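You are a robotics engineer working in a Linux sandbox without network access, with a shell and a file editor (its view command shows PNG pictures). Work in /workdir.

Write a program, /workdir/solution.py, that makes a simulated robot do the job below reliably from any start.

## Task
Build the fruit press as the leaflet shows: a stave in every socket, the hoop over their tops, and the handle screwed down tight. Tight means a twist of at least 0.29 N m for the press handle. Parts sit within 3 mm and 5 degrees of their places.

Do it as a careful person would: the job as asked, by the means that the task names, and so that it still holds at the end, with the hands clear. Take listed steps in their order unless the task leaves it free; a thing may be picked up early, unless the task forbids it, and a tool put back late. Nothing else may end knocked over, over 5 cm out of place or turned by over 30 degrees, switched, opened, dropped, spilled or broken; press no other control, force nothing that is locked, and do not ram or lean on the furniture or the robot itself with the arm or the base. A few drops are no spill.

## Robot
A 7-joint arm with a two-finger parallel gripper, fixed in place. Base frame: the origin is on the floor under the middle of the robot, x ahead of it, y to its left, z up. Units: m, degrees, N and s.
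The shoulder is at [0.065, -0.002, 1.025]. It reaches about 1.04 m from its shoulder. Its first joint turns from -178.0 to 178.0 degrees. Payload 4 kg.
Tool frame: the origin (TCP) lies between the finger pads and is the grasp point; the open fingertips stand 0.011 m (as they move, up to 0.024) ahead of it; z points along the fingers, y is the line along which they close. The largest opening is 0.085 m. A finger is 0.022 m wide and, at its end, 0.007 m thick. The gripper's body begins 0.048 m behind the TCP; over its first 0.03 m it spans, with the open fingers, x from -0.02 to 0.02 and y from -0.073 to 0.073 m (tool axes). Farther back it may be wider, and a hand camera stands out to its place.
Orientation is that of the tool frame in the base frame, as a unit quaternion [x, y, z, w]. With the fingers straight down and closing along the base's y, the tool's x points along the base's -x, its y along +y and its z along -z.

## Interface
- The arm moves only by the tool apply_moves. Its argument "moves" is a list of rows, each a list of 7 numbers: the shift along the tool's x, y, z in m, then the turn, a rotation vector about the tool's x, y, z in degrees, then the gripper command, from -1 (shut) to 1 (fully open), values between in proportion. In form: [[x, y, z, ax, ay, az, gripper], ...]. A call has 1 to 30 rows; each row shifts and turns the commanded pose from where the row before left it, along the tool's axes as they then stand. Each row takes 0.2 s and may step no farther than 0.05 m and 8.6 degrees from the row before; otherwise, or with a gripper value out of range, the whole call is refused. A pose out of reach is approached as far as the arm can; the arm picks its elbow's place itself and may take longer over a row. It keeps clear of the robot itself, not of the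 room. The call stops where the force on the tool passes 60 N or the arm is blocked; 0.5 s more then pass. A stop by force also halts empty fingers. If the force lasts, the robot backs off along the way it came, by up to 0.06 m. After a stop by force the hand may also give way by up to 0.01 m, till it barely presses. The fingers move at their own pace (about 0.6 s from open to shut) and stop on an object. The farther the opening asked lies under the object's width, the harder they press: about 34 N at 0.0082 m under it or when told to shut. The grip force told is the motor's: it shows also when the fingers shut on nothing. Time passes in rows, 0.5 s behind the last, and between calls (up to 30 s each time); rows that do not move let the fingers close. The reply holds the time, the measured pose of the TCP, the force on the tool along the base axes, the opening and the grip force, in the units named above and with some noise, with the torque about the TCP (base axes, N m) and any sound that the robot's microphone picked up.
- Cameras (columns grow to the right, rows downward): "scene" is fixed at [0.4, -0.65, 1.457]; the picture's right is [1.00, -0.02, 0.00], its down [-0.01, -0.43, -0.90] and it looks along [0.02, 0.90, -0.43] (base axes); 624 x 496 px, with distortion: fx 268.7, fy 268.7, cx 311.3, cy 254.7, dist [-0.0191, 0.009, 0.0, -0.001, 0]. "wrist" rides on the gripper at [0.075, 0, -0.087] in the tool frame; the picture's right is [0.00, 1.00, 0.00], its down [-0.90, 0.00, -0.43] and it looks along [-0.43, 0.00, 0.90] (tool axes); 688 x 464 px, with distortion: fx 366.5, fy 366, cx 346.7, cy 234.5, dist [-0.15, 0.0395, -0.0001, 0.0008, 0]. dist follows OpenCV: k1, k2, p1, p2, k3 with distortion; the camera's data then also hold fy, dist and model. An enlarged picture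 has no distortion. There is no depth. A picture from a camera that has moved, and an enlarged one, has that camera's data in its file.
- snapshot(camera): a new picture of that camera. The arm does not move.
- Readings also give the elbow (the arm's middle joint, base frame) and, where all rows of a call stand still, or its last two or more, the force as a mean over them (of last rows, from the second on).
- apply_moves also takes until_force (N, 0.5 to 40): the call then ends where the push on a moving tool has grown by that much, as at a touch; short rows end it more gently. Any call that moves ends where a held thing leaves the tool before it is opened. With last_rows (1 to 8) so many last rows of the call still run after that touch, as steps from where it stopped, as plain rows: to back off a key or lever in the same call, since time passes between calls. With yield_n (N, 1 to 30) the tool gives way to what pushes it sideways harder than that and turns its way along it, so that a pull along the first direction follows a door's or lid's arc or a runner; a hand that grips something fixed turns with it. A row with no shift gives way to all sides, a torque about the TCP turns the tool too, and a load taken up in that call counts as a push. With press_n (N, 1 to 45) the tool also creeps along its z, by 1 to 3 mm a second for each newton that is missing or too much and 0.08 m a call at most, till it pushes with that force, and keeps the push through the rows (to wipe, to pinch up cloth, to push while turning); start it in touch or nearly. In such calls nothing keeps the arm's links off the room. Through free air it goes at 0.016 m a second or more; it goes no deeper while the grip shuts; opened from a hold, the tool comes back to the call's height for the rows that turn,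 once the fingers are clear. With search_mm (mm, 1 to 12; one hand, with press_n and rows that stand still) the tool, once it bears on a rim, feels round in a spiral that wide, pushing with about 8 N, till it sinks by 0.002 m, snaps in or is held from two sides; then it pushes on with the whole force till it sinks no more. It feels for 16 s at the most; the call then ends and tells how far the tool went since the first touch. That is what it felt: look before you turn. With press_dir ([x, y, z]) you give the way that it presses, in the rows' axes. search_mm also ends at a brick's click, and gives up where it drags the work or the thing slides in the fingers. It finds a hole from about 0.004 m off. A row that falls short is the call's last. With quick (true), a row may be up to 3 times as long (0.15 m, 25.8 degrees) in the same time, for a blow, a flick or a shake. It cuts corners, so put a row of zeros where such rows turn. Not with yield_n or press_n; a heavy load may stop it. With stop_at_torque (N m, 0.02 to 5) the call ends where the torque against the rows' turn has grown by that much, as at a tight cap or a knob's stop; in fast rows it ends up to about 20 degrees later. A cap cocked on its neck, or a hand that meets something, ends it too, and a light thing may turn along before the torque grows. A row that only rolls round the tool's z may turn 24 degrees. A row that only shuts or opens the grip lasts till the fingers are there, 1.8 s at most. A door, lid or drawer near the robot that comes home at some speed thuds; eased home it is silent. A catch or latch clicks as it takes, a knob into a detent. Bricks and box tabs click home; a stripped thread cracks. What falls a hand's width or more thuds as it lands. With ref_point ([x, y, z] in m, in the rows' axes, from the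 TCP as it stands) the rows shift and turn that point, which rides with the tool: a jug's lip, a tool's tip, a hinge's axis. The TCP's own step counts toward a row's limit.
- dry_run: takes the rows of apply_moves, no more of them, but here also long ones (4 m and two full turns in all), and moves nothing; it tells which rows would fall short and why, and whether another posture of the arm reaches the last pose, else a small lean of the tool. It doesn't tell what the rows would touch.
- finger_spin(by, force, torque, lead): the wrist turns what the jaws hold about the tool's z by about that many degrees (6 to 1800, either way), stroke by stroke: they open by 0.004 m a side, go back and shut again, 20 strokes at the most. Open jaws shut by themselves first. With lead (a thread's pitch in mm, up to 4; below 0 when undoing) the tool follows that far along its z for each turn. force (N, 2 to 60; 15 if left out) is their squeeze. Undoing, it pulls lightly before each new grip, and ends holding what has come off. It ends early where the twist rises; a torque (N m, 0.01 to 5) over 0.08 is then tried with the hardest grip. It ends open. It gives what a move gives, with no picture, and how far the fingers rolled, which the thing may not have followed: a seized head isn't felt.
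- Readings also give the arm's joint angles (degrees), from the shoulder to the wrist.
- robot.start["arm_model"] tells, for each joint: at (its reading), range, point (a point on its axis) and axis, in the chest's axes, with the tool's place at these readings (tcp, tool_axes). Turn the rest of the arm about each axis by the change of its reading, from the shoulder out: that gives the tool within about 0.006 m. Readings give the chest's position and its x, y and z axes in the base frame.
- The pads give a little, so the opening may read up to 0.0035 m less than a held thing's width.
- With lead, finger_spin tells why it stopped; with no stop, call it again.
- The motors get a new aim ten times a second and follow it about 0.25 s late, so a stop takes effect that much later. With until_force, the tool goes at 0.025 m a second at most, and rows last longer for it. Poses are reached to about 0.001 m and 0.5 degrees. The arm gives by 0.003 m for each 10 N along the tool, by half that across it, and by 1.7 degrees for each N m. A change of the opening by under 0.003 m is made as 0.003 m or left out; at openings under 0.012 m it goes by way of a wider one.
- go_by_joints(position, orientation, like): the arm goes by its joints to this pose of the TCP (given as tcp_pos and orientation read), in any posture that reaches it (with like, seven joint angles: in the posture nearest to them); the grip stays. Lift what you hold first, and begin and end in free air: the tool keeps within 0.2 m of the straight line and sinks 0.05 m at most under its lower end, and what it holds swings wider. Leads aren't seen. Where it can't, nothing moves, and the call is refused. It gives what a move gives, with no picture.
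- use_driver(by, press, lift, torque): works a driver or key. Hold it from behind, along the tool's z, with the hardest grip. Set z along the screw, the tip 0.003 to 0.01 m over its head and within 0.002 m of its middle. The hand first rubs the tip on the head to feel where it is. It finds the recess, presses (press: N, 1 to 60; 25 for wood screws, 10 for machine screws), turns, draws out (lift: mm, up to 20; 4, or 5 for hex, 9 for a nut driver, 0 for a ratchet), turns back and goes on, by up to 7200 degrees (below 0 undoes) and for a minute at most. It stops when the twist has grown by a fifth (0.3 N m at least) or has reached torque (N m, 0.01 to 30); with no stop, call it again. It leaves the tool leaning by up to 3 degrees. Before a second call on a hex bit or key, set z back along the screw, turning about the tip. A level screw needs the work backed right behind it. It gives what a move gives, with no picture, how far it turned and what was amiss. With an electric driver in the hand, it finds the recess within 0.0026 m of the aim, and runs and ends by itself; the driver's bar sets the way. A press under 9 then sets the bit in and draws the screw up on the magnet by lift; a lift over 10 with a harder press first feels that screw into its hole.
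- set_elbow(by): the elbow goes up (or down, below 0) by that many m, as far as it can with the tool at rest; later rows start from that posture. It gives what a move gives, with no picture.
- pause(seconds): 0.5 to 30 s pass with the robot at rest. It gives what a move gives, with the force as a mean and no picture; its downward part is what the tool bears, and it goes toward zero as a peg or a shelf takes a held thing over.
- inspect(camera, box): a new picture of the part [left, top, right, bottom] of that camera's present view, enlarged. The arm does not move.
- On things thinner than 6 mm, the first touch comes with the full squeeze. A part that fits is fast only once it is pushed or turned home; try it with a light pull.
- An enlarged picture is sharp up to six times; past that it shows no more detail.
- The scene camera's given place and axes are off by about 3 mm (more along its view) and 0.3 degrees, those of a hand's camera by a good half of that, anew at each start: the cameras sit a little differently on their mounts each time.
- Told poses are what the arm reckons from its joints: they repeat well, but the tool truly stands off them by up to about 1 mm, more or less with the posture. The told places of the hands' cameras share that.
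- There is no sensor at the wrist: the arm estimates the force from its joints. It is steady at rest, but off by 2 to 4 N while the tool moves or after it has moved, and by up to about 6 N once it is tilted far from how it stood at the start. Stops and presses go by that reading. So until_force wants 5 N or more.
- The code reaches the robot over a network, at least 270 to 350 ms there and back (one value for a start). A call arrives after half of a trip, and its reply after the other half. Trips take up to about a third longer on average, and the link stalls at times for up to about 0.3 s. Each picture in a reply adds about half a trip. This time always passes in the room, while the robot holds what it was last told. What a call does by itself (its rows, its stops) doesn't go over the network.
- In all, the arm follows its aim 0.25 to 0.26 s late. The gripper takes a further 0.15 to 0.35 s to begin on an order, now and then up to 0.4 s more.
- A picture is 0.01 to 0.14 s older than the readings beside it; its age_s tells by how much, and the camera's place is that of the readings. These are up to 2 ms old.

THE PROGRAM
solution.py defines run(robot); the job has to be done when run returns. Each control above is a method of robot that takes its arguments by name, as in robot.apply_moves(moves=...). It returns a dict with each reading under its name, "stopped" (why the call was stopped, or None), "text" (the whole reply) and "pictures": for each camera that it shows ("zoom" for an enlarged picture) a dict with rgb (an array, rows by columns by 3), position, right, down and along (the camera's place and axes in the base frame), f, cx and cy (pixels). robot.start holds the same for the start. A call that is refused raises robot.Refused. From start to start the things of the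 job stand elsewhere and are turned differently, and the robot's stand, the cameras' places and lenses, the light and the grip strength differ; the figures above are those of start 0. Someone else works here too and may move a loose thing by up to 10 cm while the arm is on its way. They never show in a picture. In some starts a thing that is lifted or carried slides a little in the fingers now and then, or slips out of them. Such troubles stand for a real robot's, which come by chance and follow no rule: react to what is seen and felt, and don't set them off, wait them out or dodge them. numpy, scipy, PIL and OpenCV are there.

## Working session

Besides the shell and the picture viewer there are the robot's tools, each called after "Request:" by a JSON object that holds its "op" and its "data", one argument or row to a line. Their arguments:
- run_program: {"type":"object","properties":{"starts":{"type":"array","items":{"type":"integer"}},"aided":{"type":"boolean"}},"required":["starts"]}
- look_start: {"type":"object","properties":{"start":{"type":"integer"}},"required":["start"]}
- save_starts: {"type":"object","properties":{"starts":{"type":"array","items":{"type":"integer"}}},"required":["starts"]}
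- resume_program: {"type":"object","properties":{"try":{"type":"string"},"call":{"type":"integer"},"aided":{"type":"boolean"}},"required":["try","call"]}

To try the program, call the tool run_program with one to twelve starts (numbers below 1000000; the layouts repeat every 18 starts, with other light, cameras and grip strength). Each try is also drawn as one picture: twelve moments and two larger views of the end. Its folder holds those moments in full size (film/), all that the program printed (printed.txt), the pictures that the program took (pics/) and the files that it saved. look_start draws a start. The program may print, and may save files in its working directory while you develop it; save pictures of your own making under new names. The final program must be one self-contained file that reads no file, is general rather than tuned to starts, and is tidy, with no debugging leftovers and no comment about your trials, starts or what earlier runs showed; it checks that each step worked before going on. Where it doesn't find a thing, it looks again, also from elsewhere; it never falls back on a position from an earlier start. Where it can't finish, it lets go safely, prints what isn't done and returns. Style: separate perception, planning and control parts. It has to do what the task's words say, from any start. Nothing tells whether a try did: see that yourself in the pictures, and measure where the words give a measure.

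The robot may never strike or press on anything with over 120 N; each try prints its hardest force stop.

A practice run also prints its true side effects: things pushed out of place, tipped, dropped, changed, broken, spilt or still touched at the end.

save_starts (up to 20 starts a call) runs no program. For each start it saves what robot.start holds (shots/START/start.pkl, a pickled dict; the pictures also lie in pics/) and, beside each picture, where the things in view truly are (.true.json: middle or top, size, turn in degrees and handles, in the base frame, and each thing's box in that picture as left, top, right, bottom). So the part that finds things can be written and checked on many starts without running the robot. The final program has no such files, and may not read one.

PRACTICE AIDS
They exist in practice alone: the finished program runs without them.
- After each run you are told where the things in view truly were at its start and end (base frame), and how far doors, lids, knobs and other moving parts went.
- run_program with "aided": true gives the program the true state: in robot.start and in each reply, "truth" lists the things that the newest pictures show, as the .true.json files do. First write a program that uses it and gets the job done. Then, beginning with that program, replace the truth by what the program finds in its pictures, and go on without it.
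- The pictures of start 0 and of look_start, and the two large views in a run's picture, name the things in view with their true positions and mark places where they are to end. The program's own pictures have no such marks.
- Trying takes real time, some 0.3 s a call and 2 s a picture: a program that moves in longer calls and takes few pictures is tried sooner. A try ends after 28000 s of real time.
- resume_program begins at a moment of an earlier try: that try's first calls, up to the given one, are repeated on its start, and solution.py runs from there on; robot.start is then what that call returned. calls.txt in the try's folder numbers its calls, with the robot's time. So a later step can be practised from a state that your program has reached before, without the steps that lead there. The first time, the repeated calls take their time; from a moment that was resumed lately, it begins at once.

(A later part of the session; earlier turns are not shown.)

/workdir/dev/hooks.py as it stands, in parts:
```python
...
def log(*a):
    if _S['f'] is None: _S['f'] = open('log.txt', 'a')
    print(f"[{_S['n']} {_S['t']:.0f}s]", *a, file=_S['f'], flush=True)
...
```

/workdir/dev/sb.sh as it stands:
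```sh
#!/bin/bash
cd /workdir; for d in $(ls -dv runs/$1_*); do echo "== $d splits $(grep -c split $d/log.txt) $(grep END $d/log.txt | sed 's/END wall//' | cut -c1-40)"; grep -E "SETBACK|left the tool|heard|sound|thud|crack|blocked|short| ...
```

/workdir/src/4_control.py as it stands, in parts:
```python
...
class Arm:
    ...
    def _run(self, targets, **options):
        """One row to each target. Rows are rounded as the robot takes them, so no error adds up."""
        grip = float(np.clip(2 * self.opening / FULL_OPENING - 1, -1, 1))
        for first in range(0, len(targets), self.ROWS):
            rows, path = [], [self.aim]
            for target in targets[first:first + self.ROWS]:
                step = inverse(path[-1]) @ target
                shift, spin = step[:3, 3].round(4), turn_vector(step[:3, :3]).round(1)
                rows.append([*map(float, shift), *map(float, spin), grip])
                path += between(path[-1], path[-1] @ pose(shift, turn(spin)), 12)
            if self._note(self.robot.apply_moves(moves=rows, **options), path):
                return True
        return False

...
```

Request:
{"op": "run_program", "data": {
  "starts": [0,4,5,6,8,9,12,13,14,15,16,17]
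}}

```text
start 0: the program ran to its end; ended at 1220 s after 528 calls; force stops 0; side effects: none; picture: runs/021_start0/film.png
truly, at the start (base frame, m): fruit press pan middle [0.612, 0.333, 0.843], turned 48.0 degrees; pressing plate middle [0.769, 0.22, 0.755], turned -46.0 degrees; pressing block middle [0.586, 0.124, 0.758], turned 15.0 degrees; pressing block middle [0.646, 0.038, 0.758], turned 32.0 degrees; pressing block middle [0.684, 0.168, 0.758], turned 115.0 degrees; thrust collar middle [0.378, 0.278, 0.746], turned -49.0 degrees; oak stave middle [0.418, 0.396, 0.746], turned -48.0 degrees; oak stave middle [0.331, 0.376, 0.746], turned -43.0 degrees; oak stave middle [0.282, 0.477, 0.746], turned -50.0 degrees; oak stave middle [0.216, 0.479, 0.746], turned -41.0 degrees; oak stave middle [0.214, 0.55, 0.746], turned -39.0 degrees; oak stave middle [0.168, 0.69, 0.746], turned -57.0 degrees; oak stave middle [0.507, 0.541, 0.746], turned -27.0 degrees; oak stave middle [0.422, 0.556, 0.746], turned -48.0 degrees; oak stave middle [0.399, 0.606, 0.746], turned -49.0 degrees; oak stave middle [0.352, 0.62, 0.746], turned -44.0 degrees
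truly, at the end (base frame, m): fruit press pan middle [0.612, 0.333, 0.843], turned 48.0 degrees; pressing plate middle [0.604, 0.34, 0.795], turned 42.0 degrees; pressing block middle [0.603, 0.341, 0.864], turned 8.0 degrees; pressing block middle [0.603, 0.341, 0.9], turned 78.0 degrees; pressing block middle [0.603, 0.341, 0.828], turned 131.0 degrees; thrust collar middle [0.604, 0.341, 0.924], turned -53.0 degrees; oak stave middle [0.546, 0.369, 0.842], turned 64.0 degrees; oak stave middle [0.55, 0.306, 0.842], turned -57.0 degrees; oak stave middle [0.656, 0.376, 0.842], turned 123.0 degrees; oak stave middle [0.66, 0.312, 0.842], turned -117.0 degrees; oak stave middle [0.667, 0.344, 0.842], turned -86.0 degrees; oak stave middle [0.574, 0.284, 0.842], turned 153.0 degrees; oak stave middle [0.638, 0.287, 0.842], turned 33.0 degrees; oak stave middle [0.606, 0.277, 0.842], turned 3.0 degrees; oak stave middle [0.539, 0.337, 0.842], turned 94.0 degrees; basket hoop middle [0.605, 0.341, 0.898], turned 60.0 degrees
real 2018 built 19

start 4: the program ran to its end; ended at 1193 s after 515 calls; force stops 0; side effects: none; picture: runs/021_start4/film.png
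truly, at the start (base frame, m): fruit press pan middle [0.614, 0.024, 0.843], turned -90.0 degrees; pressing plate middle [0.637, -0.193, 0.755], turned -103.0 degrees; pressing block middle [0.464, -0.169, 0.758], turned -100.0 degrees; pressing block middle [0.539, -0.347, 0.758], turned 173.0 degrees; pressing block middle [0.625, -0.352, 0.758], turned 137.0 degrees; thrust collar middle [0.456, -0.252, 0.746], turned -62.0 degrees; oak stave middle [0.486, 0.178, 0.746], turned -90.0 degrees; oak stave middle [0.455, 0.232, 0.746], turned -95.0 degrees; oak stave middle [0.473, 0.282, 0.746], turned -93.0 degrees; oak stave middle [0.458, 0.339, 0.746], turned -94.0 degrees; oak stave middle [0.449, 0.398, 0.746], turned -91.0 degrees; oak stave middle [0.535, 0.508, 0.746], turned -71.0 degrees; oak stave middle [0.671, 0.163, 0.746], turned -98.0 degrees; oak stave middle [0.662, 0.239, 0.746], turned -95.0 degrees; oak stave middle [0.628, 0.294, 0.746], turned -94.0 degrees; oak stave middle [0.617, 0.347, 0.746], turned -93.0 degrees
truly, at the end (base frame, m): fruit press pan middle [0.614, 0.024, 0.843], turned -90.0 degrees; pressing plate middle [0.626, 0.025, 0.795], turned -102.0 degrees; pressing block middle [0.626, 0.025, 0.828], turned -99.0 degrees; pressing block middle [0.626, 0.024, 0.864], turned 155.0 degrees; pressing block middle [0.626, 0.025, 0.9], turned 173.0 degrees; thrust collar middle [0.626, 0.025, 0.924], turned -31.0 degrees; oak stave middle [0.643, 0.086, 0.842], turned 165.0 degrees; oak stave middle [0.671, -0.021, 0.842], turned -135.0 degrees; oak stave middle [0.688, 0.008, 0.842], turned -105.0 degrees; oak stave middle [0.688, 0.04, 0.842], turned 105.0 degrees; oak stave middle [0.609, -0.037, 0.842], turned -15.0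 degrees; oak stave middle [0.581, 0.07, 0.842], turned 45.0 degrees; oak stave middle [0.609, 0.086, 0.842], turned 15.0 degrees; oak stave middle [0.642, -0.038, 0.842], turned 14.0 degrees; oak stave middle [0.564, 0.042, 0.842], turned 75.0 degrees; oak stave middle [0.564, 0.008, 0.842], turned 105.0 degrees
real 1700 built 19

start 5: the program ran to its end; ended at 878 s after 399 calls; force stops 0; side effects: none; picture: runs/021_start5/film.png
truly, at the start (base frame, m): fruit press pan middle [0.634, -0.198, 0.843], turned 90.0 degrees; pressing plate middle [0.729, -0.426, 0.755], turned -92.0 degrees; pressing block middle [0.544, -0.418, 0.758], turned -91.0 degrees; pressing block middle [0.522, -0.682, 0.758], turned -143.0 degrees; pressing block middle [0.6, -0.563, 0.758], turned 176.0 degrees; thrust collar middle [0.583, -0.502, 0.746], turned 94.0 degrees; oak stave middle [0.53, -0.062, 0.746], turned -98.0 degrees; oak stave middle [0.522, -0.001, 0.746], turned -89.0 degrees; oak stave middle [0.51, 0.041, 0.746], turned -89.0 degrees; oak stave middle [0.494, 0.091, 0.746], turned -83.0 degrees; oak stave middle [0.522, 0.153, 0.746], turned -94.0 degrees; oak stave middle [0.617, 0.267, 0.746], turned -114.0 degrees; oak stave middle [0.707, -0.068, 0.746], turned -86.0 degrees; oak stave middle [0.721, -0.023, 0.746], turned -93.0 degrees; oak stave middle [0.678, 0.045, 0.746], turned -83.0 degrees; oak stave middle [0.696, 0.09, 0.746], turned -89.0 degrees
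truly, at the end (base frame, m): fruit press pan middle [0.634, -0.198, 0.843], turned 90.0 degrees; pressing plate middle [0.623, -0.198, 0.795], turned -47.0 degrees; pressing block middle [0.623, -0.199, 0.828], turned -84.0 degrees; pressing block middle [0.623, -0.198, 0.9], turned -40.0 degrees; pressing block middle [0.623, -0.198, 0.864], turned -138.0 degrees; thrust collar middle [0.583, -0.502, 0.746], turned 94.0 degrees; oak stave middle [0.606, -0.26, 0.842], turned 165.0 degrees; oak stave middle [0.639, -0.26, 0.842], turned 15.0 degrees; oak stave middle [0.668, -0.243, 0.842], turned 45.0 degrees; oak stave middle [0.684, -0.214, 0.842], turned 75.0 degrees; oak stave middle [0.578, -0.244, 0.842], turned 136.0 degrees; oak stave middle [0.56, -0.182, 0.842], turned -105.0 degrees; oak stave middle [0.684, -0.182, 0.843], turned 105.0 degrees; oak stave middle [0.606, -0.137, 0.842], turned -164.0 degrees; oak stave middle [0.678, 0.045, 0.746], turned -83.0 degrees; oak stave middle [0.696, 0.09, 0.746], turned -89.0 degrees
GAVE UP Setback('no stave can be taken')
real 1043 built 14

start 6: the program ran to its end; ended at 997 s after 417 calls; force stops 0; side effects: none; picture: runs/021_start6/film.png
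truly, at the start (base frame, m): fruit press pan middle [0.641, 0.139, 0.843], turned -92.0 degrees; pressing plate middle [0.688, -0.072, 0.755], turned -177.0 degrees; pressing block middle [0.558, -0.08, 0.758], turned 72.0 degrees; pressing block middle [0.436, 0.206, 0.758], turned -102.0 degrees; pressing block middle [0.501, -0.248, 0.758], turned 116.0 degrees; thrust collar middle [0.483, -0.158, 0.746], turned 56.0 degrees; oak stave middle [0.486, 0.275, 0.746], turned -82.0 degrees; oak stave middle [0.479, 0.343, 0.746], turned -84.0 degrees; oak stave middle [0.443, 0.397, 0.746], turned -91.0 degrees; oak stave middle [0.454, 0.444, 0.746], turned -86.0 degrees; oak stave middle [0.45, 0.503, 0.746], turned -87.0 degrees; oak stave middle [0.488, 0.563, 0.746], turned -100.0 degrees; oak stave middle [0.678, 0.293, 0.746], turned -94.0 degrees; oak stave middle [0.697, 0.343, 0.746], turned -84.0 degrees; oak stave middle [0.64, 0.391, 0.746], turned -91.0 degrees; oak stave middle [0.611, 0.438, 0.746], turned -87.0 degrees
truly, at the end (base frame, m): fruit press pan middle [0.641, 0.139, 0.843], turned -92.0 degrees; pressing plate middle [0.653, 0.139, 0.795], turned 178.0 degrees; pressing block middle [0.652, 0.138, 0.864], turned 32.0 degrees; pressing block middle [0.653, 0.138, 0.828], turned -134.0 degrees; pressing block middle [0.653, 0.139, 0.9], turned 174.0 degrees; thrust collar middle [0.483, -0.158, 0.746], turned 56.0 degrees; oak stave middle [0.697, 0.092, 0.842], turned 43.0 degrees; oak stave middle [0.715, 0.12, 0.842], turned 74.0 degrees; oak stave middle [0.7, 0.182, 0.842], turned 134.0 degrees; oak stave middle [0.591, 0.123, 0.842], turned -77.0 degrees; oak stave middle [0.609, 0.185, 0.842], turned 43.0 degrees; oak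 stave middle [0.592, 0.156, 0.842], turned 73.0 degrees; oak stave middle [0.606, 0.094, 0.842], turned 133.0 degrees; oak stave middle [0.716, 0.153, 0.842], turned 103.0 degrees; oak stave middle [0.672, 0.2, 0.842], turned -16.0 degrees; oak stave middle [0.635, 0.077, 0.842], turned -16.0 degrees
GAVE UP Setback('no stave can be taken')
real 1166 built 15

start 8: the program ran to its end; ended at 1250 s after 545 calls; force stops 0; side effects: none; picture: runs/021_start8/film.png
truly, at the start (base frame, m): fruit press pan middle [0.656, 0.158, 0.843], turned -44.0 degrees; pressing plate middle [0.872, 0.072, 0.755], turned -15.0 degrees; pressing block middle [0.746, -0.135, 0.758], turned -152.0 degrees; pressing block middle [0.855, -0.12, 0.758], turned 79.0 degrees; pressing block middle [0.788, -0.049, 0.758], turned 82.0 degrees; thrust collar middle [0.674, -0.04, 0.746], turned -15.0 degrees; oak stave middle [0.504, 0.2, 0.746], turned -41.0 degrees; oak stave middle [0.418, 0.203, 0.746], turned -44.0 degrees; oak stave middle [0.415, 0.272, 0.746], turned -47.0 degrees; oak stave middle [0.389, 0.308, 0.746], turned -44.0 degrees; oak stave middle [0.329, 0.316, 0.746], turned -36.0 degrees; oak stave middle [0.281, 0.381, 0.746], turned -53.0 degrees; oak stave middle [0.634, 0.334, 0.746], turned -55.0 degrees; oak stave middle [0.551, 0.325, 0.746], turned -49.0 degrees; oak stave middle [0.53, 0.387, 0.746], turned -51.0 degrees; oak stave middle [0.488, 0.414, 0.746], turned -41.0 degrees
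truly, at the end (base frame, m): fruit press pan middle [0.656, 0.158, 0.843], turned -44.0 degrees; pressing plate middle [0.666, 0.167, 0.795], turned 29.0 degrees; pressing block middle [0.666, 0.167, 0.828], turned -122.0 degrees; pressing block middle [0.665, 0.167, 0.9], turned 147.0 degrees; pressing block middle [0.665, 0.167, 0.864], turned 112.0 degrees; thrust collar middle [0.665, 0.166, 0.924], turned 1.0 degrees; oak stave middle [0.729, 0.167, 0.842], turned 90.0 degrees; oak stave middle [0.601, 0.166, 0.842], turned 90.0 degrees; oak stave middle [0.633, 0.111, 0.842], turned -29.0 degrees; oak stave middle [0.61, 0.134, 0.842], turned 121.0 degrees; oak stave middle [0.609, 0.198, 0.842], turned 61.0 degrees; oak stave middle [0.697, 0.112, 0.842], turned -149.0 degrees; oak stave middle [0.665, 0.103, 0.842], turned 1.0 degrees; oak stave middle [0.721, 0.135, 0.842], turned 61.0 degrees; oak stave middle [0.664, 0.231, 0.842], turned -179.0 degrees; oak stave middle [0.632, 0.222, 0.842], turned -150.0 degrees
real 1851 built 19

start 9: the program ran to its end; ended at 1264 s after 554 calls; force stops 0; side effects: none; picture: runs/021_start9/film.png
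truly, at the start (base frame, m): fruit press pan middle [0.488, 0.324, 0.843], turned -52.0 degrees; pressing plate middle [0.675, 0.221, 0.755], turned -40.0 degrees; pressing block middle [0.51, 0.111, 0.758], turned 17.0 degrees; pressing block middle [0.652, 0.064, 0.758], turned -32.0 degrees; pressing block middle [0.727, 0.008, 0.758], turned 32.0 degrees; thrust collar middle [0.719, 0.103, 0.746], turned -96.0 degrees; oak stave middle [0.261, 0.323, 0.746], turned -42.0 degrees; oak stave middle [0.232, 0.362, 0.746], turned -40.0 degrees; oak stave middle [0.194, 0.403, 0.746], turned -42.0 degrees; oak stave middle [0.171, 0.445, 0.746], turned -42.0 degrees; oak stave middle [0.112, 0.465, 0.746], turned -46.0 degrees; oak stave middle [0.065, 0.515, 0.746], turned -73.0 degrees; oak stave middle [0.385, 0.437, 0.746], turned -36.0 degrees; oak stave middle [0.398, 0.532, 0.746], turned -40.0 degrees; oak stave middle [0.323, 0.533, 0.746], turned -50.0 degrees; oak stave middle [0.28, 0.571, 0.746], turned -46.0 degrees
truly, at the end (base frame, m): fruit press pan middle [0.489, 0.324, 0.843], turned -52.0 degrees; pressing plate middle [0.498, 0.332, 0.795], turned -2.0 degrees; pressing block middle [0.498, 0.332, 0.828], turned 10.0 degrees; pressing block middle [0.498, 0.331, 0.864], turned -10.0 degrees; pressing block middle [0.499, 0.331, 0.9], turned 70.0 degrees; thrust collar middle [0.498, 0.332, 0.924], turned -70.0 degrees; oak stave middle [0.447, 0.37, 0.842], turned -127.0 degrees; oak stave middle [0.435, 0.339, 0.842], turned -97.0 degrees; oak stave middle [0.459, 0.281, 0.842], turned 143.0 degrees; oak stave middle [0.439, 0.307, 0.842], turned 113.0 degrees; oak stave middle [0.561, 0.323, 0.842], turned 83.0 degrees; oak stave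 middle [0.473, 0.391, 0.842], turned 23.0 degrees; oak stave middle [0.549, 0.293, 0.842], turned -127.0 degrees; oak stave middle [0.522, 0.273, 0.842], turned -157.0 degrees; oak stave middle [0.49, 0.268, 0.842], turned -7.0 degrees; oak stave middle [0.506, 0.395, 0.842], turned -7.0 degrees
real 1845 built 19

start 12: the program ran to its end; ended at 1185 s after 507 calls; force stops 0; side effects: none; picture: runs/021_start12/film.png
truly, at the start (base frame, m): fruit press pan middle [0.507, 0.442, 0.843], turned -45.0 degrees; pressing plate middle [0.715, 0.373, 0.755], turned -56.0 degrees; pressing block middle [0.401, 0.236, 0.758], turned 165.0 degrees; pressing block middle [0.674, 0.141, 0.758], turned 126.0 degrees; pressing block middle [0.794, 0.004, 0.758], turned -33.0 degrees; thrust collar middle [0.549, 0.226, 0.746], turned 37.0 degrees; oak stave middle [0.301, 0.432, 0.746], turned -52.0 degrees; oak stave middle [0.277, 0.481, 0.746], turned -46.0 degrees; oak stave middle [0.245, 0.515, 0.746], turned -51.0 degrees; oak stave middle [0.199, 0.544, 0.746], turned -50.0 degrees; oak stave middle [0.145, 0.563, 0.746], turned -46.0 degrees; oak stave middle [0.117, 0.599, 0.746], turned -51.0 degrees; oak stave middle [0.426, 0.556, 0.746], turned -50.0 degrees; oak stave middle [0.39, 0.594, 0.746], turned -43.0 degrees; oak stave middle [0.351, 0.638, 0.746], turned -45.0 degrees; oak stave middle [0.314, 0.675, 0.746], turned -43.0 degrees
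truly, at the end (base frame, m): fruit press pan middle [0.507, 0.442, 0.843], turned -45.0 degrees; pressing plate middle [0.516, 0.45, 0.795], turned -19.0 degrees; pressing block middle [0.516, 0.45, 0.828], turned 121.0 degrees; pressing block middle [0.515, 0.451, 0.864], turned 142.0 degrees; pressing block middle [0.517, 0.45, 0.9], turned 26.0 degrees; thrust collar middle [0.515, 0.451, 0.924], turned 59.0 degrees; oak stave middle [0.484, 0.395, 0.842], turned 150.0 degrees; oak stave middle [0.483, 0.505, 0.842], turned -150.0 degrees; oak stave middle [0.548, 0.395, 0.842], turned 30.0 degrees; oak stave middle [0.451, 0.45, 0.842], turned 90.0 degrees; oak stave middle [0.46, 0.482, 0.842], turned 60.0 degrees; oak stave middle [0.46, 0.418, 0.842], turned 121.0 degrees; oak stave middle [0.571, 0.418, 0.842], turned 60.0 degrees; oak stave middle [0.579, 0.45, 0.842], turned 90.0 degrees; oak stave middle [0.571, 0.483, 0.842], turned 120.0 degrees; oak stave middle [0.516, 0.386, 0.842], turned -180.0 degrees
real 1651 built 19

start 13: the program ran to its end; ended at 1283 s after 532 calls; force stops 0; side effects: none; picture: runs/021_start13/film.png
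truly, at the start (base frame, m): fruit press pan middle [0.663, -0.002, 0.843], turned -88.0 degrees; pressing plate middle [0.734, -0.199, 0.755], turned -76.0 degrees; pressing block middle [0.487, -0.256, 0.758], turned 106.0 degrees; pressing block middle [0.62, -0.471, 0.758], turned 137.0 degrees; pressing block middle [0.613, -0.239, 0.758], turned 127.0 degrees; thrust collar middle [0.521, -0.351, 0.746], turned -20.0 degrees; oak stave middle [0.513, 0.149, 0.746], turned -89.0 degrees; oak stave middle [0.522, 0.194, 0.746], turned -87.0 degrees; oak stave middle [0.499, 0.245, 0.746], turned -90.0 degrees; oak stave middle [0.525, 0.293, 0.746], turned -92.0 degrees; oak stave middle [0.492, 0.35, 0.746], turned -88.0 degrees; oak stave middle [0.531, 0.43, 0.746], turned -123.0 degrees; oak stave middle [0.677, 0.135, 0.746], turned -96.0 degrees; oak stave middle [0.668, 0.184, 0.746], turned -88.0 degrees; oak stave middle [0.664, 0.248, 0.746], turned -92.0 degrees; oak stave middle [0.812, 0.241, 0.746], turned -100.0 degrees
truly, at the end (base frame, m): fruit press pan middle [0.663, -0.002, 0.843], turned -88.0 degrees; pressing plate middle [0.676, -0.002, 0.795], turned -46.0 degrees; pressing block middle [0.675, -0.001, 0.864], turned 77.0 degrees; pressing block middle [0.676, -0.001, 0.9], turned -161.0 degrees; pressing block middle [0.676, -0.002, 0.828], turned 174.0 degrees; thrust collar middle [0.676, -0.001, 0.924], turned 14.0 degrees; oak stave middle [0.613, 0.013, 0.842], turned 77.0 degrees; oak stave middle [0.614, -0.02, 0.842], turned 107.0 degrees; oak stave middle [0.69, 0.061, 0.842], turned -13.0 degrees; oak stave middle [0.631, -0.049, 0.842], turned -43.0 degrees; oak stave middle [0.737, 0.016, 0.842], turned -73.0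 degrees; oak stave middle [0.657, 0.06, 0.842], turned -163.0 degrees; oak stave middle [0.628, 0.037, 0.837], turned -133.0 degrees; oak stave middle [0.722, -0.046, 0.842], turned -133.0 degrees; oak stave middle [0.693, -0.064, 0.842], turned 17.0 degrees; oak stave middle [0.738, -0.017, 0.842], turned 77.0 degrees
real 1950 built 19

start 14: the program ran to its end; ended at 1235 s after 551 calls; force stops 0; side effects: none; picture: runs/021_start14/film.png
truly, at the start (base frame, m): fruit press pan middle [0.322, -0.493, 0.843], turned -137.0 degrees; pressing plate middle [0.218, -0.646, 0.755], turned 129.0 degrees; pressing block middle [0.11, -0.584, 0.758], turned -45.0 degrees; pressing block middle [-0.038, -0.656, 0.758], turned -90.0 degrees; pressing block middle [-0.012, -0.55, 0.758], turned -177.0 degrees; thrust collar middle [0.195, -0.353, 0.746], turned -35.0 degrees; oak stave middle [0.342, -0.286, 0.746], turned -136.0 degrees; oak stave middle [0.365, -0.234, 0.746], turned -139.0 degrees; oak stave middle [0.386, -0.188, 0.746], turned -140.0 degrees; oak stave middle [0.436, -0.153, 0.746], turned -143.0 degrees; oak stave middle [0.47, -0.115, 0.746], turned -133.0 degrees; oak stave middle [0.593, -0.094, 0.746], turned -127.0 degrees; oak stave middle [0.433, -0.398, 0.746], turned -136.0 degrees; oak stave middle [0.478, -0.371, 0.746], turned -141.0 degrees; oak stave middle [0.584, -0.371, 0.746], turned -135.0 degrees; oak stave middle [0.56, -0.288, 0.746], turned -132.0 degrees
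truly, at the end (base frame, m): fruit press pan middle [0.322, -0.493, 0.843], turned -137.0 degrees; pressing plate middle [0.33, -0.502, 0.795], turned 54.0 degrees; pressing block middle [0.33, -0.502, 0.828], turned -16.0 degrees; pressing block middle [0.33, -0.502, 0.9], turned -74.0 degrees; pressing block middle [0.33, -0.502, 0.864], turned -118.0 degrees; thrust collar middle [0.33, -0.502, 0.924], turned -30.0 degrees; oak stave middle [0.3, -0.445, 0.842], turned 28.0 degrees; oak stave middle [0.333, -0.438, 0.842], turned -2.0 degrees; oak stave middle [0.267, -0.499, 0.842], turned 88.0 degrees; oak stave middle [0.276, -0.468, 0.842], turned 58.0 degrees; oak stave middle [0.394, -0.505, 0.842], turned -92.0 degrees; oak stave middle [0.296, -0.556, 0.842], turned -32.0 degrees; oak stave middle [0.327, -0.566, 0.842], turned -2.0 degrees; oak stave middle [0.273, -0.531, 0.842], turned 118.0 degrees; basket hoop middle [0.33, -0.503, 0.898], turned 15.0 degrees; press handle middle [0.33, -0.502, 0.944], turned -177.0 degrees
real 1772 built 19

start 15: the program ran to its end; ended at 1095 s after 482 calls; force stops 0; side effects: none; picture: runs/021_start15/film.png
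truly, at the start (base frame, m): fruit press pan middle [0.41, 0.413, 0.843], turned -44.0 degrees; pressing plate middle [0.657, 0.333, 0.755], turned 143.0 degrees; pressing block middle [0.44, 0.186, 0.758], turned 116.0 degrees; pressing block middle [0.578, 0.063, 0.758], turned -59.0 degrees; pressing block middle [0.678, 0.165, 0.758], turned 149.0 degrees; thrust collar middle [0.503, 0.154, 0.746], turned -78.0 degrees; oak stave middle [0.239, 0.436, 0.746], turned -48.0 degrees; oak stave middle [0.194, 0.469, 0.746], turned -38.0 degrees; oak stave middle [0.165, 0.506, 0.746], turned -43.0 degrees; oak stave middle [0.114, 0.532, 0.746], turned -47.0 degrees; oak stave middle [0.078, 0.551, 0.746], turned -45.0 degrees; oak stave middle [0.057, 0.701, 0.746], turned -44.0 degrees; oak stave middle [0.356, 0.554, 0.746], turned -42.0 degrees; oak stave middle [0.314, 0.59, 0.746], turned -40.0 degrees; oak stave middle [0.267, 0.613, 0.746], turned -46.0 degrees; oak stave middle [0.215, 0.635, 0.746], turned -40.0 degrees
truly, at the end (base frame, m): fruit press pan middle [0.41, 0.413, 0.843], turned -44.0 degrees; pressing plate middle [0.419, 0.421, 0.795], turned -172.0 degrees; pressing block middle [0.419, 0.421, 0.828], turned 118.0 degrees; pressing block middle [0.419, 0.421, 0.9], turned -15.0 degrees; pressing block middle [0.419, 0.421, 0.864], turned -166.0 degrees; thrust collar middle [0.503, 0.154, 0.746], turned -78.0 degrees; oak stave middle [0.474, 0.454, 0.842], turned 120.0 degrees; oak stave middle [0.451, 0.367, 0.842], turned -149.0 degrees; oak stave middle [0.419, 0.357, 0.842], turned 1.0 degrees; oak stave middle [0.387, 0.365, 0.842], turned 150.0 degrees; oak stave middle [0.364, 0.388, 0.842], turned 121.0 degrees; oak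 stave middle [0.354, 0.42, 0.842], turned -90.0 degrees; oak stave middle [0.362, 0.452, 0.842], turned -120.0 degrees; oak stave middle [0.475, 0.39, 0.842], turned -119.0 degrees; oak stave middle [0.482, 0.422, 0.842], turned -89.0 degrees; oak stave middle [0.45, 0.477, 0.842], turned 151.0 degrees
GAVE UP Setback('the hoop does not lie as it did')
real 1225 built 16

start 16: the program ran to its end; ended at 1316 s after 578 calls; force stops 0; side effects: none; picture: runs/021_start16/film.png
truly, at the start (base frame, m): fruit press pan middle [0.644, 0.019, 0.843], turned -87.0 degrees; pressing plate middle [0.682, -0.202, 0.755], turned 99.0 degrees; pressing block middle [0.472, 0.112, 0.758], turned 35.0 degrees; pressing block middle [0.494, -0.415, 0.758], turned -80.0 degrees; pressing block middle [0.555, -0.325, 0.758], turned 131.0 degrees; thrust collar middle [0.538, -0.211, 0.746], turned 110.0 degrees; oak stave middle [0.535, 0.185, 0.746], turned -89.0 degrees; oak stave middle [0.534, 0.242, 0.746], turned -94.0 degrees; oak stave middle [0.507, 0.303, 0.746], turned -88.0 degrees; oak stave middle [0.528, 0.35, 0.746], turned -85.0 degrees; oak stave middle [0.494, 0.4, 0.746], turned -90.0 degrees; oak stave middle [0.508, 0.459, 0.746], turned -106.0 degrees; oak stave middle [0.709, 0.16, 0.746], turned -82.0 degrees; oak stave middle [0.687, 0.238, 0.746], turned -91.0 degrees; oak stave middle [0.713, 0.296, 0.746], turned -88.0 degrees; oak stave middle [0.719, 0.345, 0.746], turned -91.0 degrees
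truly, at the end (base frame, m): fruit press pan middle [0.644, 0.019, 0.843], turned -87.0 degrees; pressing plate middle [0.656, 0.02, 0.795], turned 101.0 degrees; pressing block middle [0.655, 0.02, 0.828], turned -7.0 degrees; pressing block middle [0.656, 0.019, 0.9], turned -7.0 degrees; pressing block middle [0.656, 0.02, 0.864], turned 165.0 degrees; thrust collar middle [0.656, 0.02, 0.924], turned 144.0 degrees; oak stave middle [0.716, 0.039, 0.842], turned 108.0 degrees; oak stave middle [0.675, -0.041, 0.842], turned 18.0 degrees; oak stave middle [0.593, 0.033, 0.842], turned -102.0 degrees; oak stave middle [0.608, 0.062, 0.842], turned -132.0 degrees; oak stave middle [0.595, 0.0, 0.842], turned 108.0 degrees; oak stave middle [0.612, -0.028, 0.842], turned -42.0 degrees; oak stave middle [0.636, 0.081, 0.842], turned -162.0 degrees; oak stave middle [0.703, -0.023, 0.842], turned 48.0 degrees; oak stave middle [0.718, 0.006, 0.842], turned 78.0 degrees; oak stave middle [0.669, 0.082, 0.842], turned -12.0 degrees
real 1858 built 19

start 17: the program ran to its end; ended at 1100 s after 491 calls; force stops 0; side effects: none; picture: runs/021_start17/film.png
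truly, at the start (base frame, m): fruit press pan middle [0.612, -0.047, 0.843], turned -88.0 degrees; pressing plate middle [0.658, -0.269, 0.755], turned -65.0 degrees; pressing block middle [0.481, -0.218, 0.758], turned 79.0 degrees; pressing block middle [0.505, -0.319, 0.758], turned -71.0 degrees; pressing block middle [0.493, -0.429, 0.758], turned 66.0 degrees; thrust collar middle [0.408, -0.403, 0.746], turned -115.0 degrees; oak stave middle [0.499, 0.108, 0.746], turned -104.0 degrees; oak stave middle [0.464, 0.176, 0.746], turned -94.0 degrees; oak stave middle [0.46, 0.24, 0.746], turned -79.0 degrees; oak stave middle [0.477, 0.295, 0.746], turned -89.0 degrees; oak stave middle [0.451, 0.353, 0.746], turned -93.0 degrees; oak stave middle [0.469, 0.429, 0.746], turned -74.0 degrees; oak stave middle [0.659, 0.105, 0.746], turned -76.0 degrees; oak stave middle [0.644, 0.183, 0.746], turned -88.0 degrees; oak stave middle [0.651, 0.232, 0.746], turned -93.0 degrees; oak stave middle [0.63, 0.278, 0.746], turned -94.0 degrees
truly, at the end (base frame, m): fruit press pan middle [0.612, -0.047, 0.843], turned -88.0 degrees; pressing plate middle [0.625, -0.047, 0.795], turned -33.0 degrees; pressing block middle [0.624, -0.047, 0.864], turned 80.0 degrees; pressing block middle [0.625, -0.047, 0.828], turned -39.0 degrees; pressing block middle [0.625, -0.047, 0.9], turned 113.0 degrees; thrust collar middle [0.408, -0.403, 0.746], turned -115.0 degrees; oak stave middle [0.643, -0.107, 0.842], turned 17.0 degrees; oak stave middle [0.687, -0.061, 0.842], turned 77.0 degrees; oak stave middle [0.61, -0.108, 0.842], turned 167.0 degrees; oak stave middle [0.639, 0.016, 0.842], turned -13.0 degrees; oak stave middle [0.686, -0.028, 0.842], turned 107.0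 degrees; oak stave middle [0.578, -0.003, 0.842], turned -133.0 degrees; oak stave middle [0.606, 0.015, 0.842], turned -163.0 degrees; oak stave middle [0.671, -0.09, 0.842], turned 47.0 degrees; oak stave middle [0.58, -0.093, 0.842], turned -43.0 degrees; oak stave middle [0.563, -0.065, 0.842], turned 107.0 degrees
GAVE UP Setback('no hoop can be taken')
real 1247 built 16
```

```bash
cd /workdir; dev/sb.sh 021 | sed 's/; the commanded pose is now the measured one//'; grep -h mount runs/021_*/log.txt | cut -c1-90; sed -n '/take handle/,$p' runs/021_start14/log.txt | sed 's/; the commanded pose is now the measured one//; s/apply_moves //' | cut -c1-200
```

```text
== runs/021_start0 splits 1 [527 1219s]  19:04:04 cpu 43.643748843
1 [204 457s]   rivals [np.float64(0.9850746268656716)] 0.04
1 [206 461s] set_stave the stave does not lie as it did
1 [438 1000s] lay_hoop the hoop did not go home
== runs/021_start4 splits 3 [512 1193s]  18:58:16 cpu 39.895383145
== runs/021_start5 splits 1 [398 878s]  18:47:47 cpu 40.782792211
5 [398 878s] set_stave no stave can be taken
== runs/021_start6 splits 4 [413 996s]  18:49:23 cpu 33.432234891
1 [318 774s]    ! go_by_joints stopped: the held thing left the tool
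1 [318 774s] set_stave the part slipped out of the fingers
1 [359 873s]    ! apply_moves stopped in row 2: the held thing left the tool
1 [359 873s] set_stave the part slipped out of the fingers
5 [413 996s] set_stave no stave can be taken
== runs/021_start8 splits 2 [543 1250s]  19:01:01 cpu 40.692334046
== runs/021_start9 splits 3 [551 1264s]  19:01:11 cpu 46.53765297
1 [130 300s] set_stave the fingers missed the stave
1 [440 999s]   rivals [] 0.04
1 [442 1002s] lay_hoop the hoop does not lie as it did
1 [444 1006s]   rivals [] 0.04
1 [446 1010s] lay_hoop the hoop does not lie as it did
1 [448 1013s]   rivals [] 0.04
1 [450 1017s] lay_hoop the hoop does not lie as it did
== runs/021_start12 splits 4 [503 1185s]  18:57:28 cpu 43.935346848
== runs/021_start13 splits 5 [527 1282s]  19:02:41 cpu 43.184956981
1 [130 323s]    ! go_by_joints stopped: the held thing left the tool
1 [130 323s] set_stave the part slipped out of the fingers
1 [136 342s]   rivals [np.float64(0.9774011299435028)] 0.013837112935953914
1 [138 345s] set_stave the stave does not lie as it did
1 [396 946s] set_stave the stave did not go into its socket
== runs/021_start14 splits 7 [544 1235s]  18:59:41 cpu 36.285068323
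== runs/021_start15 splits 3 [479 1094s]  18:50:34 cpu 53.215193254
1 [425 986s]   rivals [] 0.02058082444596975
1 [427 989s] lay_hoop the hoop does not lie as it did
1 [439 1014s]   rivals [] 0.03193950681976969
1 [441 1018s] lay_hoop the hoop does not lie as it did
1 [453 1042s]   rivals [] 0.031918417337834334
1 [455 1045s] lay_hoop the hoop does not lie as it did
1 [465 1068s] lay_hoop no hoop can be taken
1 [477 1091s]   rivals [] 0.03182721574799324
1 [479 1094s] lay_hoop the hoop does not lie as it did
== runs/021_start16 splits 9 [569 1316s]  19:00:54 cpu 47.814644458
1 [208 498s]   rivals [] 0.012569042379539593
1 [210 501s] set_stave the stave does not lie as it did
1 [434 1009s]   rivals [] 0.04
1 [436 1012s] lay_hoop the hoop does not lie as it did
1 [448 1036s]   rivals [] 0.04
1 [450 1040s] lay_hoop the hoop does not lie as it did
1 [462 1062s]   rivals [] 0.04
1 [464 1066s] lay_hoop the hoop does not lie as it did
== runs/021_start17 splits 6 [485 1100s]  18:51:10 cpu 43.730582924
1 [260 599s]    ! go_by_joints stopped: the held thing left the tool
1 [260 599s] set_stave the part slipped out of the fingers
1 [443 1007s]   rivals [] 0.04
1 [445 1010s] lay_hoop the hoop does not lie as it did
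4 [455 1032s] lay_hoop no hoop can be taken
[21 32s] mount [ 1.25 -1.6   1.49 -0.07  0.02 -0.08] pan [603.5 341.8 740.9] yaw 138.4 lea
[521 1207s]    ! apply_moves stopped in row 3: the torque grew by the amount asked; the co
[522 1209s]    ! apply_moves stopped in row 4: the torque grew by the amount asked; the co
[523 1215s]    ! apply_moves stopped in row 19: the torque grew by the amount asked; the c
[21 32s] mount [-0.41  1.1   0.78 -0.1  -0.04 -0.06] pan [515.2 450.  740.3] yaw 45.4 lean
[497 1173s]    ! apply_moves stopped in row 3: the torque grew by the amount asked; the co
[498 1179s]    ! apply_moves stopped in row 20: the torque grew by the amount asked; the c
[499 1180s]    ! apply_moves stopped in row 3: the torque grew by the amount asked; the co
[21 34s] mount [ 0.17  0.44 -0.12  0.02  0.06  0.01] pan [676.1  -1.1 740.9] yaw 1.8 lean 
[521 1271s]    ! apply_moves stopped in row 4: the torque grew by the amount asked; the co
[522 1276s]    ! apply_moves stopped in row 18: the torque grew by the amount asked; the c
[523 1278s]    ! apply_moves stopped in row 3: the torque grew by the amount asked; the co
[21 31s] mount [ 1.15 -0.19 -1.21  0.06 -0.    0.04] pan [ 329.6 -501.8  740.4] yaw -47.2 
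[538 1227s]    ! apply_moves stopped in row 4: the torque grew by the amount asked; the co
[539 1229s]    ! apply_moves stopped in row 4: the torque grew by the amount asked; the co
[540 1230s]    ! apply_moves stopped in row 3: the torque grew by the amount asked; the co
[21 32s] mount [-0.45  1.86 -0.49  0.    0.11 -0.05] pan [419.  421.4 741. ] yaw 45.5 lean
[21 32s] mount [-0.56  0.08  2.81 -0.07 -0.01  0.02] pan [655.4  20.1 740.8] yaw 2.8 lean 
[563 1303s]    ! apply_moves stopped in row 3: the torque grew by the amount asked; the co
[564 1310s]    ! apply_moves stopped in row 22: the torque grew by the amount asked; the c
[565 1311s]    ! apply_moves stopped in row 3: the torque grew by the amount asked; the co
[21 31s] mount [-1.61  0.34 -2.02  0.1  -0.01 -0.01] pan [625.3 -46.8 740.2] yaw 1.6 lean 
[21 31s] mount [ 0.28  0.85 -0.16 -0.09  0.01  0.02] pan [625.1  25.1 740.3] yaw -0.2 lean
[506 1181s]    ! apply_moves stopped in row 4: the torque grew by the amount asked; the co
[507 1182s]    ! apply_moves stopped in row 4: the torque grew by the amount asked; the co
[508 1188s]    ! apply_moves stopped in row 19: the torque grew by the amount asked; the c
[21 31s] mount [ 1.19  0.29 -0.54 -0.16  0.14  0.01] pan [ 623.8 -197.4  739.5] yaw -179.5
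[21 34s] mount [ 0.22  0.7  -0.61 -0.03 -0.01 -0.01] pan [653.7 138.1 740.2] yaw -1.4 lean
[21 34s] mount [2.02 0.06 2.69 0.05 0.1  0.06] pan [665.3 165.6 740.4] yaw 45.5 lean 0.0 l
[500 1145s]    ! apply_moves stopped in row 7: the torque grew by the amount asked; the co
[530 1221s]    ! apply_moves stopped in row 16: the torque grew by the amount asked; the c
[537 1241s]    ! apply_moves stopped in row 2: the torque grew by the amount asked; the co
[538 1244s]    ! apply_moves stopped in row 8: the torque grew by the amount asked; the co
[539 1245s]    ! apply_moves stopped in row 3: the torque grew by the amount asked; the co
[21 33s] mount [ 1.76 -0.33  0.88 -0.06 -0.04  0.  ] pan [498.3 331.5 741.2] yaw 37.8 lean
[527 1209s]    ! apply_moves stopped in row 5: the torque grew by the amount asked; the co
[545 1251s]    ! apply_moves stopped in row 3: the torque grew by the amount asked; the co
[546 1258s]    ! apply_moves stopped in row 21: the torque grew by the amount asked; the c
[547 1259s]    ! apply_moves stopped in row 3: the torque grew by the amount asked; the co
[475 1064s] take handle [ 248. -214.  752.] tilt 0 q [-49.  21.   0. 134.  -0.  26. -86.] cost 1.9
[479 1070s]   seen [1.24 0.43 0.  ] -0.4 0.87
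[484 1090s] bring handle q [-62.  38.   0.  61.  -0.  81.  90.] cost 1.3
[485 1090s]   hold [ 0.94  0.24 -1.3 ] [-0.03  0.92 -0.16] 0.81
[485 1090s]   pan [ 0.04  0.34 -0.  ] 0.0 0.97 29
[485 1090s]   wood 10229 0.94
[486 1095s]    ! stopped in row 11: touch
[486 1095s]   down [-0.2  0.  18. ] yaw -0.0 lean 0.2 [-0.2 -0.2 -2.7]
[487 1099s]    ! the tool went since the first touch: [0.0012, 0.0002, -0.0098] | stopped in row 2: it sank and bears again, or is held from two sides
[487 1099s]   felt [-1.6  0.3  8. ] yaw 0.1 lean 0.5 [1.54 0.51 7.98] [-1.04  0.97  2.77]
[488 1100s]   eased [-0.08  0.11  0.1 ] [-0.7 -0.1 -3.4]
[489 1102s]    ! stopped in row 7: touch
[489 1102s]   down [-0.1  0.2  8.1] yaw -0.0 lean 0.3 [-0.5  0.  -2.5]
[490 1110s]   started [-0.5 -0.2  7.3] yaw -179.9 lean 0.2 [-4.2 -0.3 -0.7]
[492 1114s] MARK 19
[496 1125s]   stroke 180 False [  0.    0.  196.1] yaw -104.5 lean 0.0 [ 1.3  0.6 -1.8] [-1.71 -0.95  0.13] [ -75.7   42.4  -29.6   64.2   19.8   78.1 -103.2]
[502 1140s]   stroke 180 False [  0.    0.  195.1] yaw 75.5 lean 0.0 [ 2.5  1.2 -1.3] [-2.01 -0.95  0.33] [ -76.3   42.8  -30.8   64.3   20.6   78.1 -103.6]
[508 1156s]   stroke 180 False [  0.    0.  194.1] yaw -104.5 lean 0.0 [ 0.5  1.9 -1. ] [-2.11 -0.85  0.23] [ -76.9   43.2  -32.3   64.3   21.8   78.3 -104.4]
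[514 1170s]   stroke 180 False [  0.    0.  193.1] yaw 75.5 lean 0.0 [ 0.8  0.8 -1.7] [-2.21 -1.05  0.53] [ -77.4   43.4  -33.3   64.5   22.5   78.3 -104.7]
[520 1184s]   stroke 180 False [  0.    0.  192.1] yaw -104.5 lean 0.0 [ 1.7  1.6 -1.8] [-2.21 -1.25  0.63] [ -78.1   43.7  -35.    64.7   23.7   78.3 -105.5]
[526 1199s]   stroke 180 False [  0.    0.  191.1] yaw 75.5 lean 0.0 [1.1 3.  0.2] [-2.21 -1.25  0.23] [ -78.6   44.1  -36.2   64.7   24.6   78.4 -106. ]
[532 1214s]   stroke 180 False [  0.    0.  190.1] yaw -104.5 lean 0.0 [0.2 2.4 0. ] [-2.41 -0.95  0.33] [ -79.3   44.5  -37.8   64.8   25.8   78.5 -106.7]
[538 1227s]    ! stopped in row 4: the torque grew by the amount asked
[539 1229s]    ! stopped in row 4: the torque grew by the amount asked
[540 1230s]    ! stopped in row 3: the torque grew by the amount asked
[540 1230s]   stroke 26 True [  0.   0. 190.] yaw -130.9 lean 0.0 [-0.2 -0.6 -0.5] [0. 0. 0.] [-88.8  55.5 -69.5  64.5  50.5  89.1  33.1]
[543 1233s] MARK 19
[544 1235s] END wall 18:59:41 cpu 36.285068323
```

View /workdir/runs/021_start13/film.png

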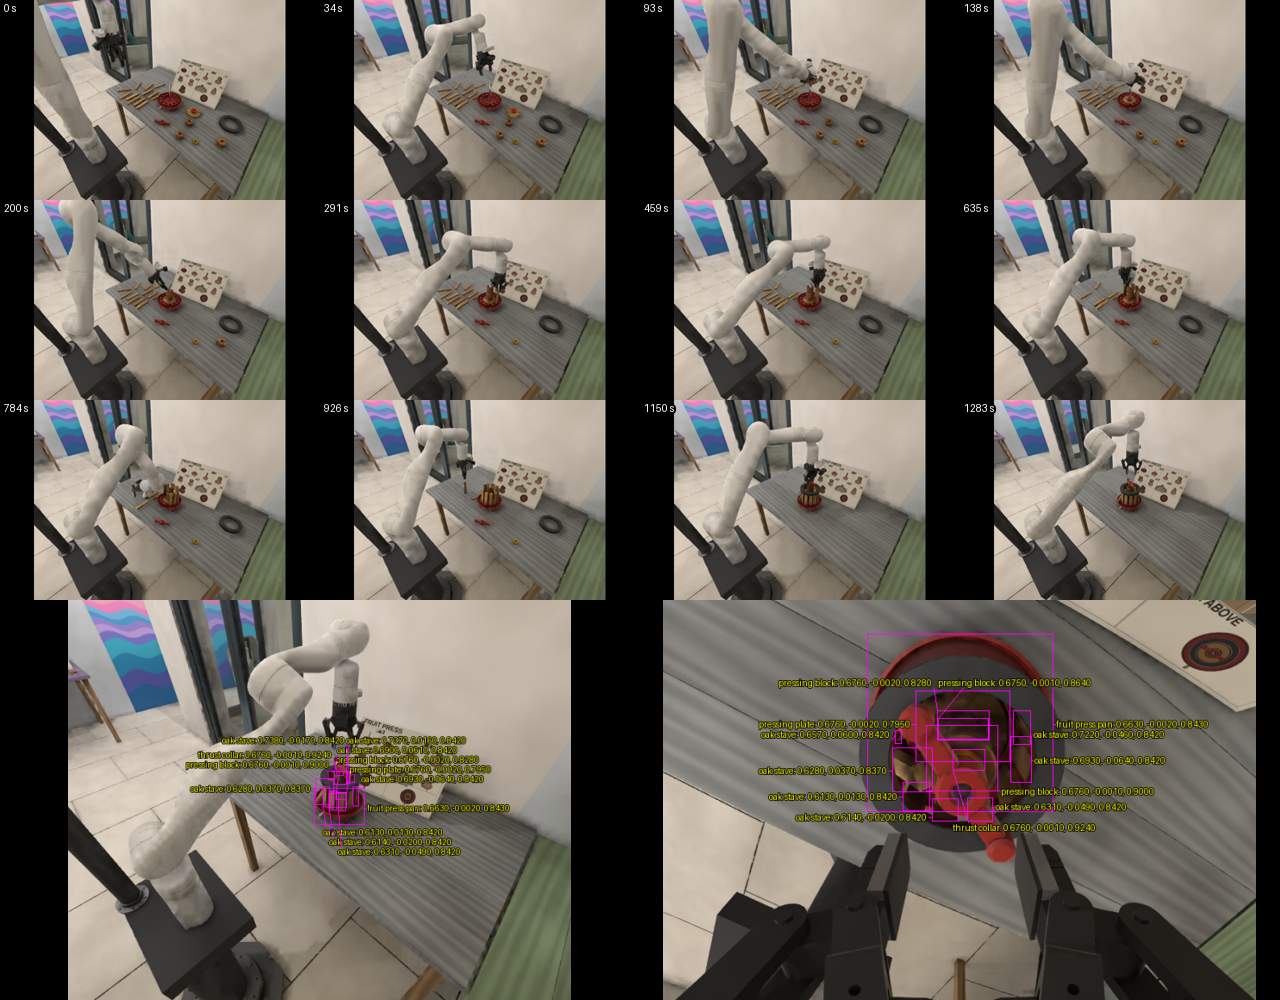

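```bash
cd /workdir && cat > dev/lg.sh <<'EOF'
#!/bin/bash
# lg.sh RUN START FROM TO
awk -v a=$3 -v b=$4 '{n=substr($1,2)+0; if(n>=a&&n<=b)print}' /workdir/runs/$1_start$2/log.txt | grep -v "MARK\|split" | sed 's/; the commanded pose is now the measured one//; s/apply_moves //; s/the tool went since the first touch/went/; s/the torque grew by the amount asked/TORQUE/; s/it sank and bears again, or is held from two sides/sank/' | cut -c1-${5:-170}
EOF
chmod +x dev/lg.sh; dev/lg.sh 021 13 372 410; ls runs/021_start13 | grep -E "^0(38|39|40).*jpg"; grep -E "^(39[0-9]|40[0-2]) " runs/021_start13/trace.txt | cut -c1-220
```

```text
[374 892s]   seen [-0.49 -0.56  0.  ] -0.2 0.98
[379 911s] put [641.2 252.5 740.9] yaw -30.0 lean 0.0 q [  6.  44.   0. 103. -85.  35. -51.] cost 1.2
[380 911s]   hold [-0.87 -0.12  1.97] [ 0.   -0.46  0.01] 0.97
[381 915s]   down [ 0.3  0.2 -0.5] yaw -0.1 lean 0.1 [-1.7 -2.2  1.5]
[383 918s] take stave [641. 253. 803.] tilt 0 q [ 23.  50.   0.  50.  -0.  79. -53.] cost 0.7
[387 926s]   seen [ 0.12 -0.85  0.  ] 1.1 1.0
[390 933s] socket 4
[392 940s] bring stave q [ 6. 38.  0. 71.  0. 71. 41.] cost 1.4
[393 940s]   hold [-0.52 -0.05 -0.92] [ 0.19  1.72 -0.01] 0.98
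[393 940s]   pan [ 0.56  0.26 -0.  ] -0.16 0.72 66
[393 940s]   wood 56581 0.94
[394 943s]    ! stopped in row 9: touch
[394 943s]   down [ 1.3 -1.7 26.4] yaw 0.0 lean 0.5 [ 0.  -1.   0.5]
[396 946s] SETBACK set_stave the stave did not go into its socket
[396 946s] socket 4
[397 947s] bring stave q [ 7. 39.  0. 69.  1. 73. 40.] cost 1.2
[398 947s]   hold [6.33 0.1  2.06] [-0.16  8.24  0.04] 0.53
[398 947s]   pan [ 0.5   0.15 -0.  ] -0.12 0.73 66
[398 947s]   wood 58079 0.94
[399 953s]    ! stopped in row 17: touch
[399 953s]   down [-0.2  0.2  7.4] yaw 0.0 lean 0.1 [-0.9 -2.3  1.2]
[401 957s] take stave [678. 136. 747.] tilt 40 q [ 24.  42.   0. 116. -57. -23.  30.] cost 2.2
[405 966s]   seen [ 0.91 -0.77  0.  ] 0.3 0.91
0380_hold.jpg
0380_look.jpg
0387_look.jpg
0387_seen.jpg
0393_hold.jpg
0398_hold.jpg
0405_look.jpg
0405_seen.jpg
390 932.9 apply_moves {'moves': (2, [0.0, 0.0, -40.0, 0.0, 0.0, 0.0], -1.0)} -> [0.6416, 0.2518, 0.9132] [0.1, -1.4, -1.3] [0.26, 0.01, 0.07] 0.0119 24.6 [23.7, 51.1, 1.1, 51.0, -1.0, 78.1, -51.8]
391 936.5 go_by_joints {} -> [0.6381, 0.1507, 0.9717] [1.6, -0.1, -2.3] [0.08, -0.03, -0.13] 0.0119 24.3 [14.0, 43.0, -1.1, 56.4, 0.7, 80.5, -6.4]
392 939.9 go_by_joints {} -> [0.6135, 0.0581, 0.9456] [-0.5, -0.9, 0.3] [0.34, 0.19, -0.2] 0.0119 25.2 [6.0, 37.9, 0.2, 70.9, -0.2, 71.1, 41.0]
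393 939.9 snapshot {'camera': 'wrist'} ->
394 943.2 apply_moves {'moves': (19, [1.8, 21.9, 37.0, -0.2, -1.7, 0.0], -1.0), 'until_force': 10} -> [0.631, 0.0431, 0.9388] [0.0, -1.0, 0.5] [0.25, -0.23, -0.08] 0.0119 24.7 [5.3, 41.0, 0.8, 66.4, 0.8, 73.3, 41.9]
395 944.6 apply_moves {'moves': (2, [-0.2, 0.0, -6.0, 0.0, 0.0, 0.0], -1.0)} -> [0.6299, 0.0427, 0.9447] [-0.1, -1.5, -1.5] [0.29, -0.18, -0.05] 0.0119 24.6 [5.1, 41.0, 0.7, 65.3, 0.7, 74.8, 42.0]
396 945.7 apply_moves {'moves': (1, [-0.2, 0.0, -8.0, 0.0, 0.0, 0.0], -1.0)} -> [0.6302, 0.0437, 0.9523] [1.2, -1.3, -2.2] [0.27, -0.03, -0.01] 0.0119 24.2 [5.2, 40.7, 0.7, 64.3, 0.7, 76.1, 42.0]
397 947.2 go_by_joints {} -> [0.6138, 0.0589, 0.9446] [-0.8, -3.0, -1.0] [0.53, -0.13, 0.05] 0.0119 24.7 [6.9, 39.0, 0.5, 69.2, 0.9, 73.0, 40.1]
398 947.2 snapshot {'camera': 'wrist'} ->
399 953.4 apply_moves {'moves': (19, [1.1, 21.9, 36.1, 0.0, 0.0, 0.0], -1.0), 'until_force': 10} -> [0.6297, 0.0435, 0.9198] [-0.9, -2.3, 1.2] [0.67, -0.01, 0.19] 0.0129 24.4 [5.3, 42.0, 0.6, 68.0, 1.0, 71.0, 41.7]
400 955.2 apply_moves {'moves': (1, [0.0, 0.0, 0.0, 0.0, 0.0, 0.0], -0.53)} -> [0.6298, 0.0435, 0.9199] [-0.7, -2.4, 0.8] [0.61, -0.12, 0.19] 0.0205 0.0 [5.3, 42.1, 0.6, 68.0, 1.0, 71.1, 41.7]
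401 956.6 apply_moves {'moves': (2, [-1.2, 0.1, -40.0, 0.0, 0.0, 0.0], -0.53)} -> [0.6297, 0.0435, 0.9605] [0.2, -1.7, -1.1] [0.22, -0.07, 0.0] 0.0205 0.1 [5.2, 40.2, 0.5, 63.8, 1.1, 77.0, 41.8]
402 958.1 apply_moves {'moves': (1, [0.0, 0.0, 0.0, 0.0, 0.0, 0.0], -0.15)} -> [0.6297, 0.0435, 0.96] [0.0, -1.9, -1.1] [0.24, -0.09, 0.0] 0.0363 0.1 [5.2, 40.3, 0.5, 63.7, 1.1, 77.1, 41.8]
```

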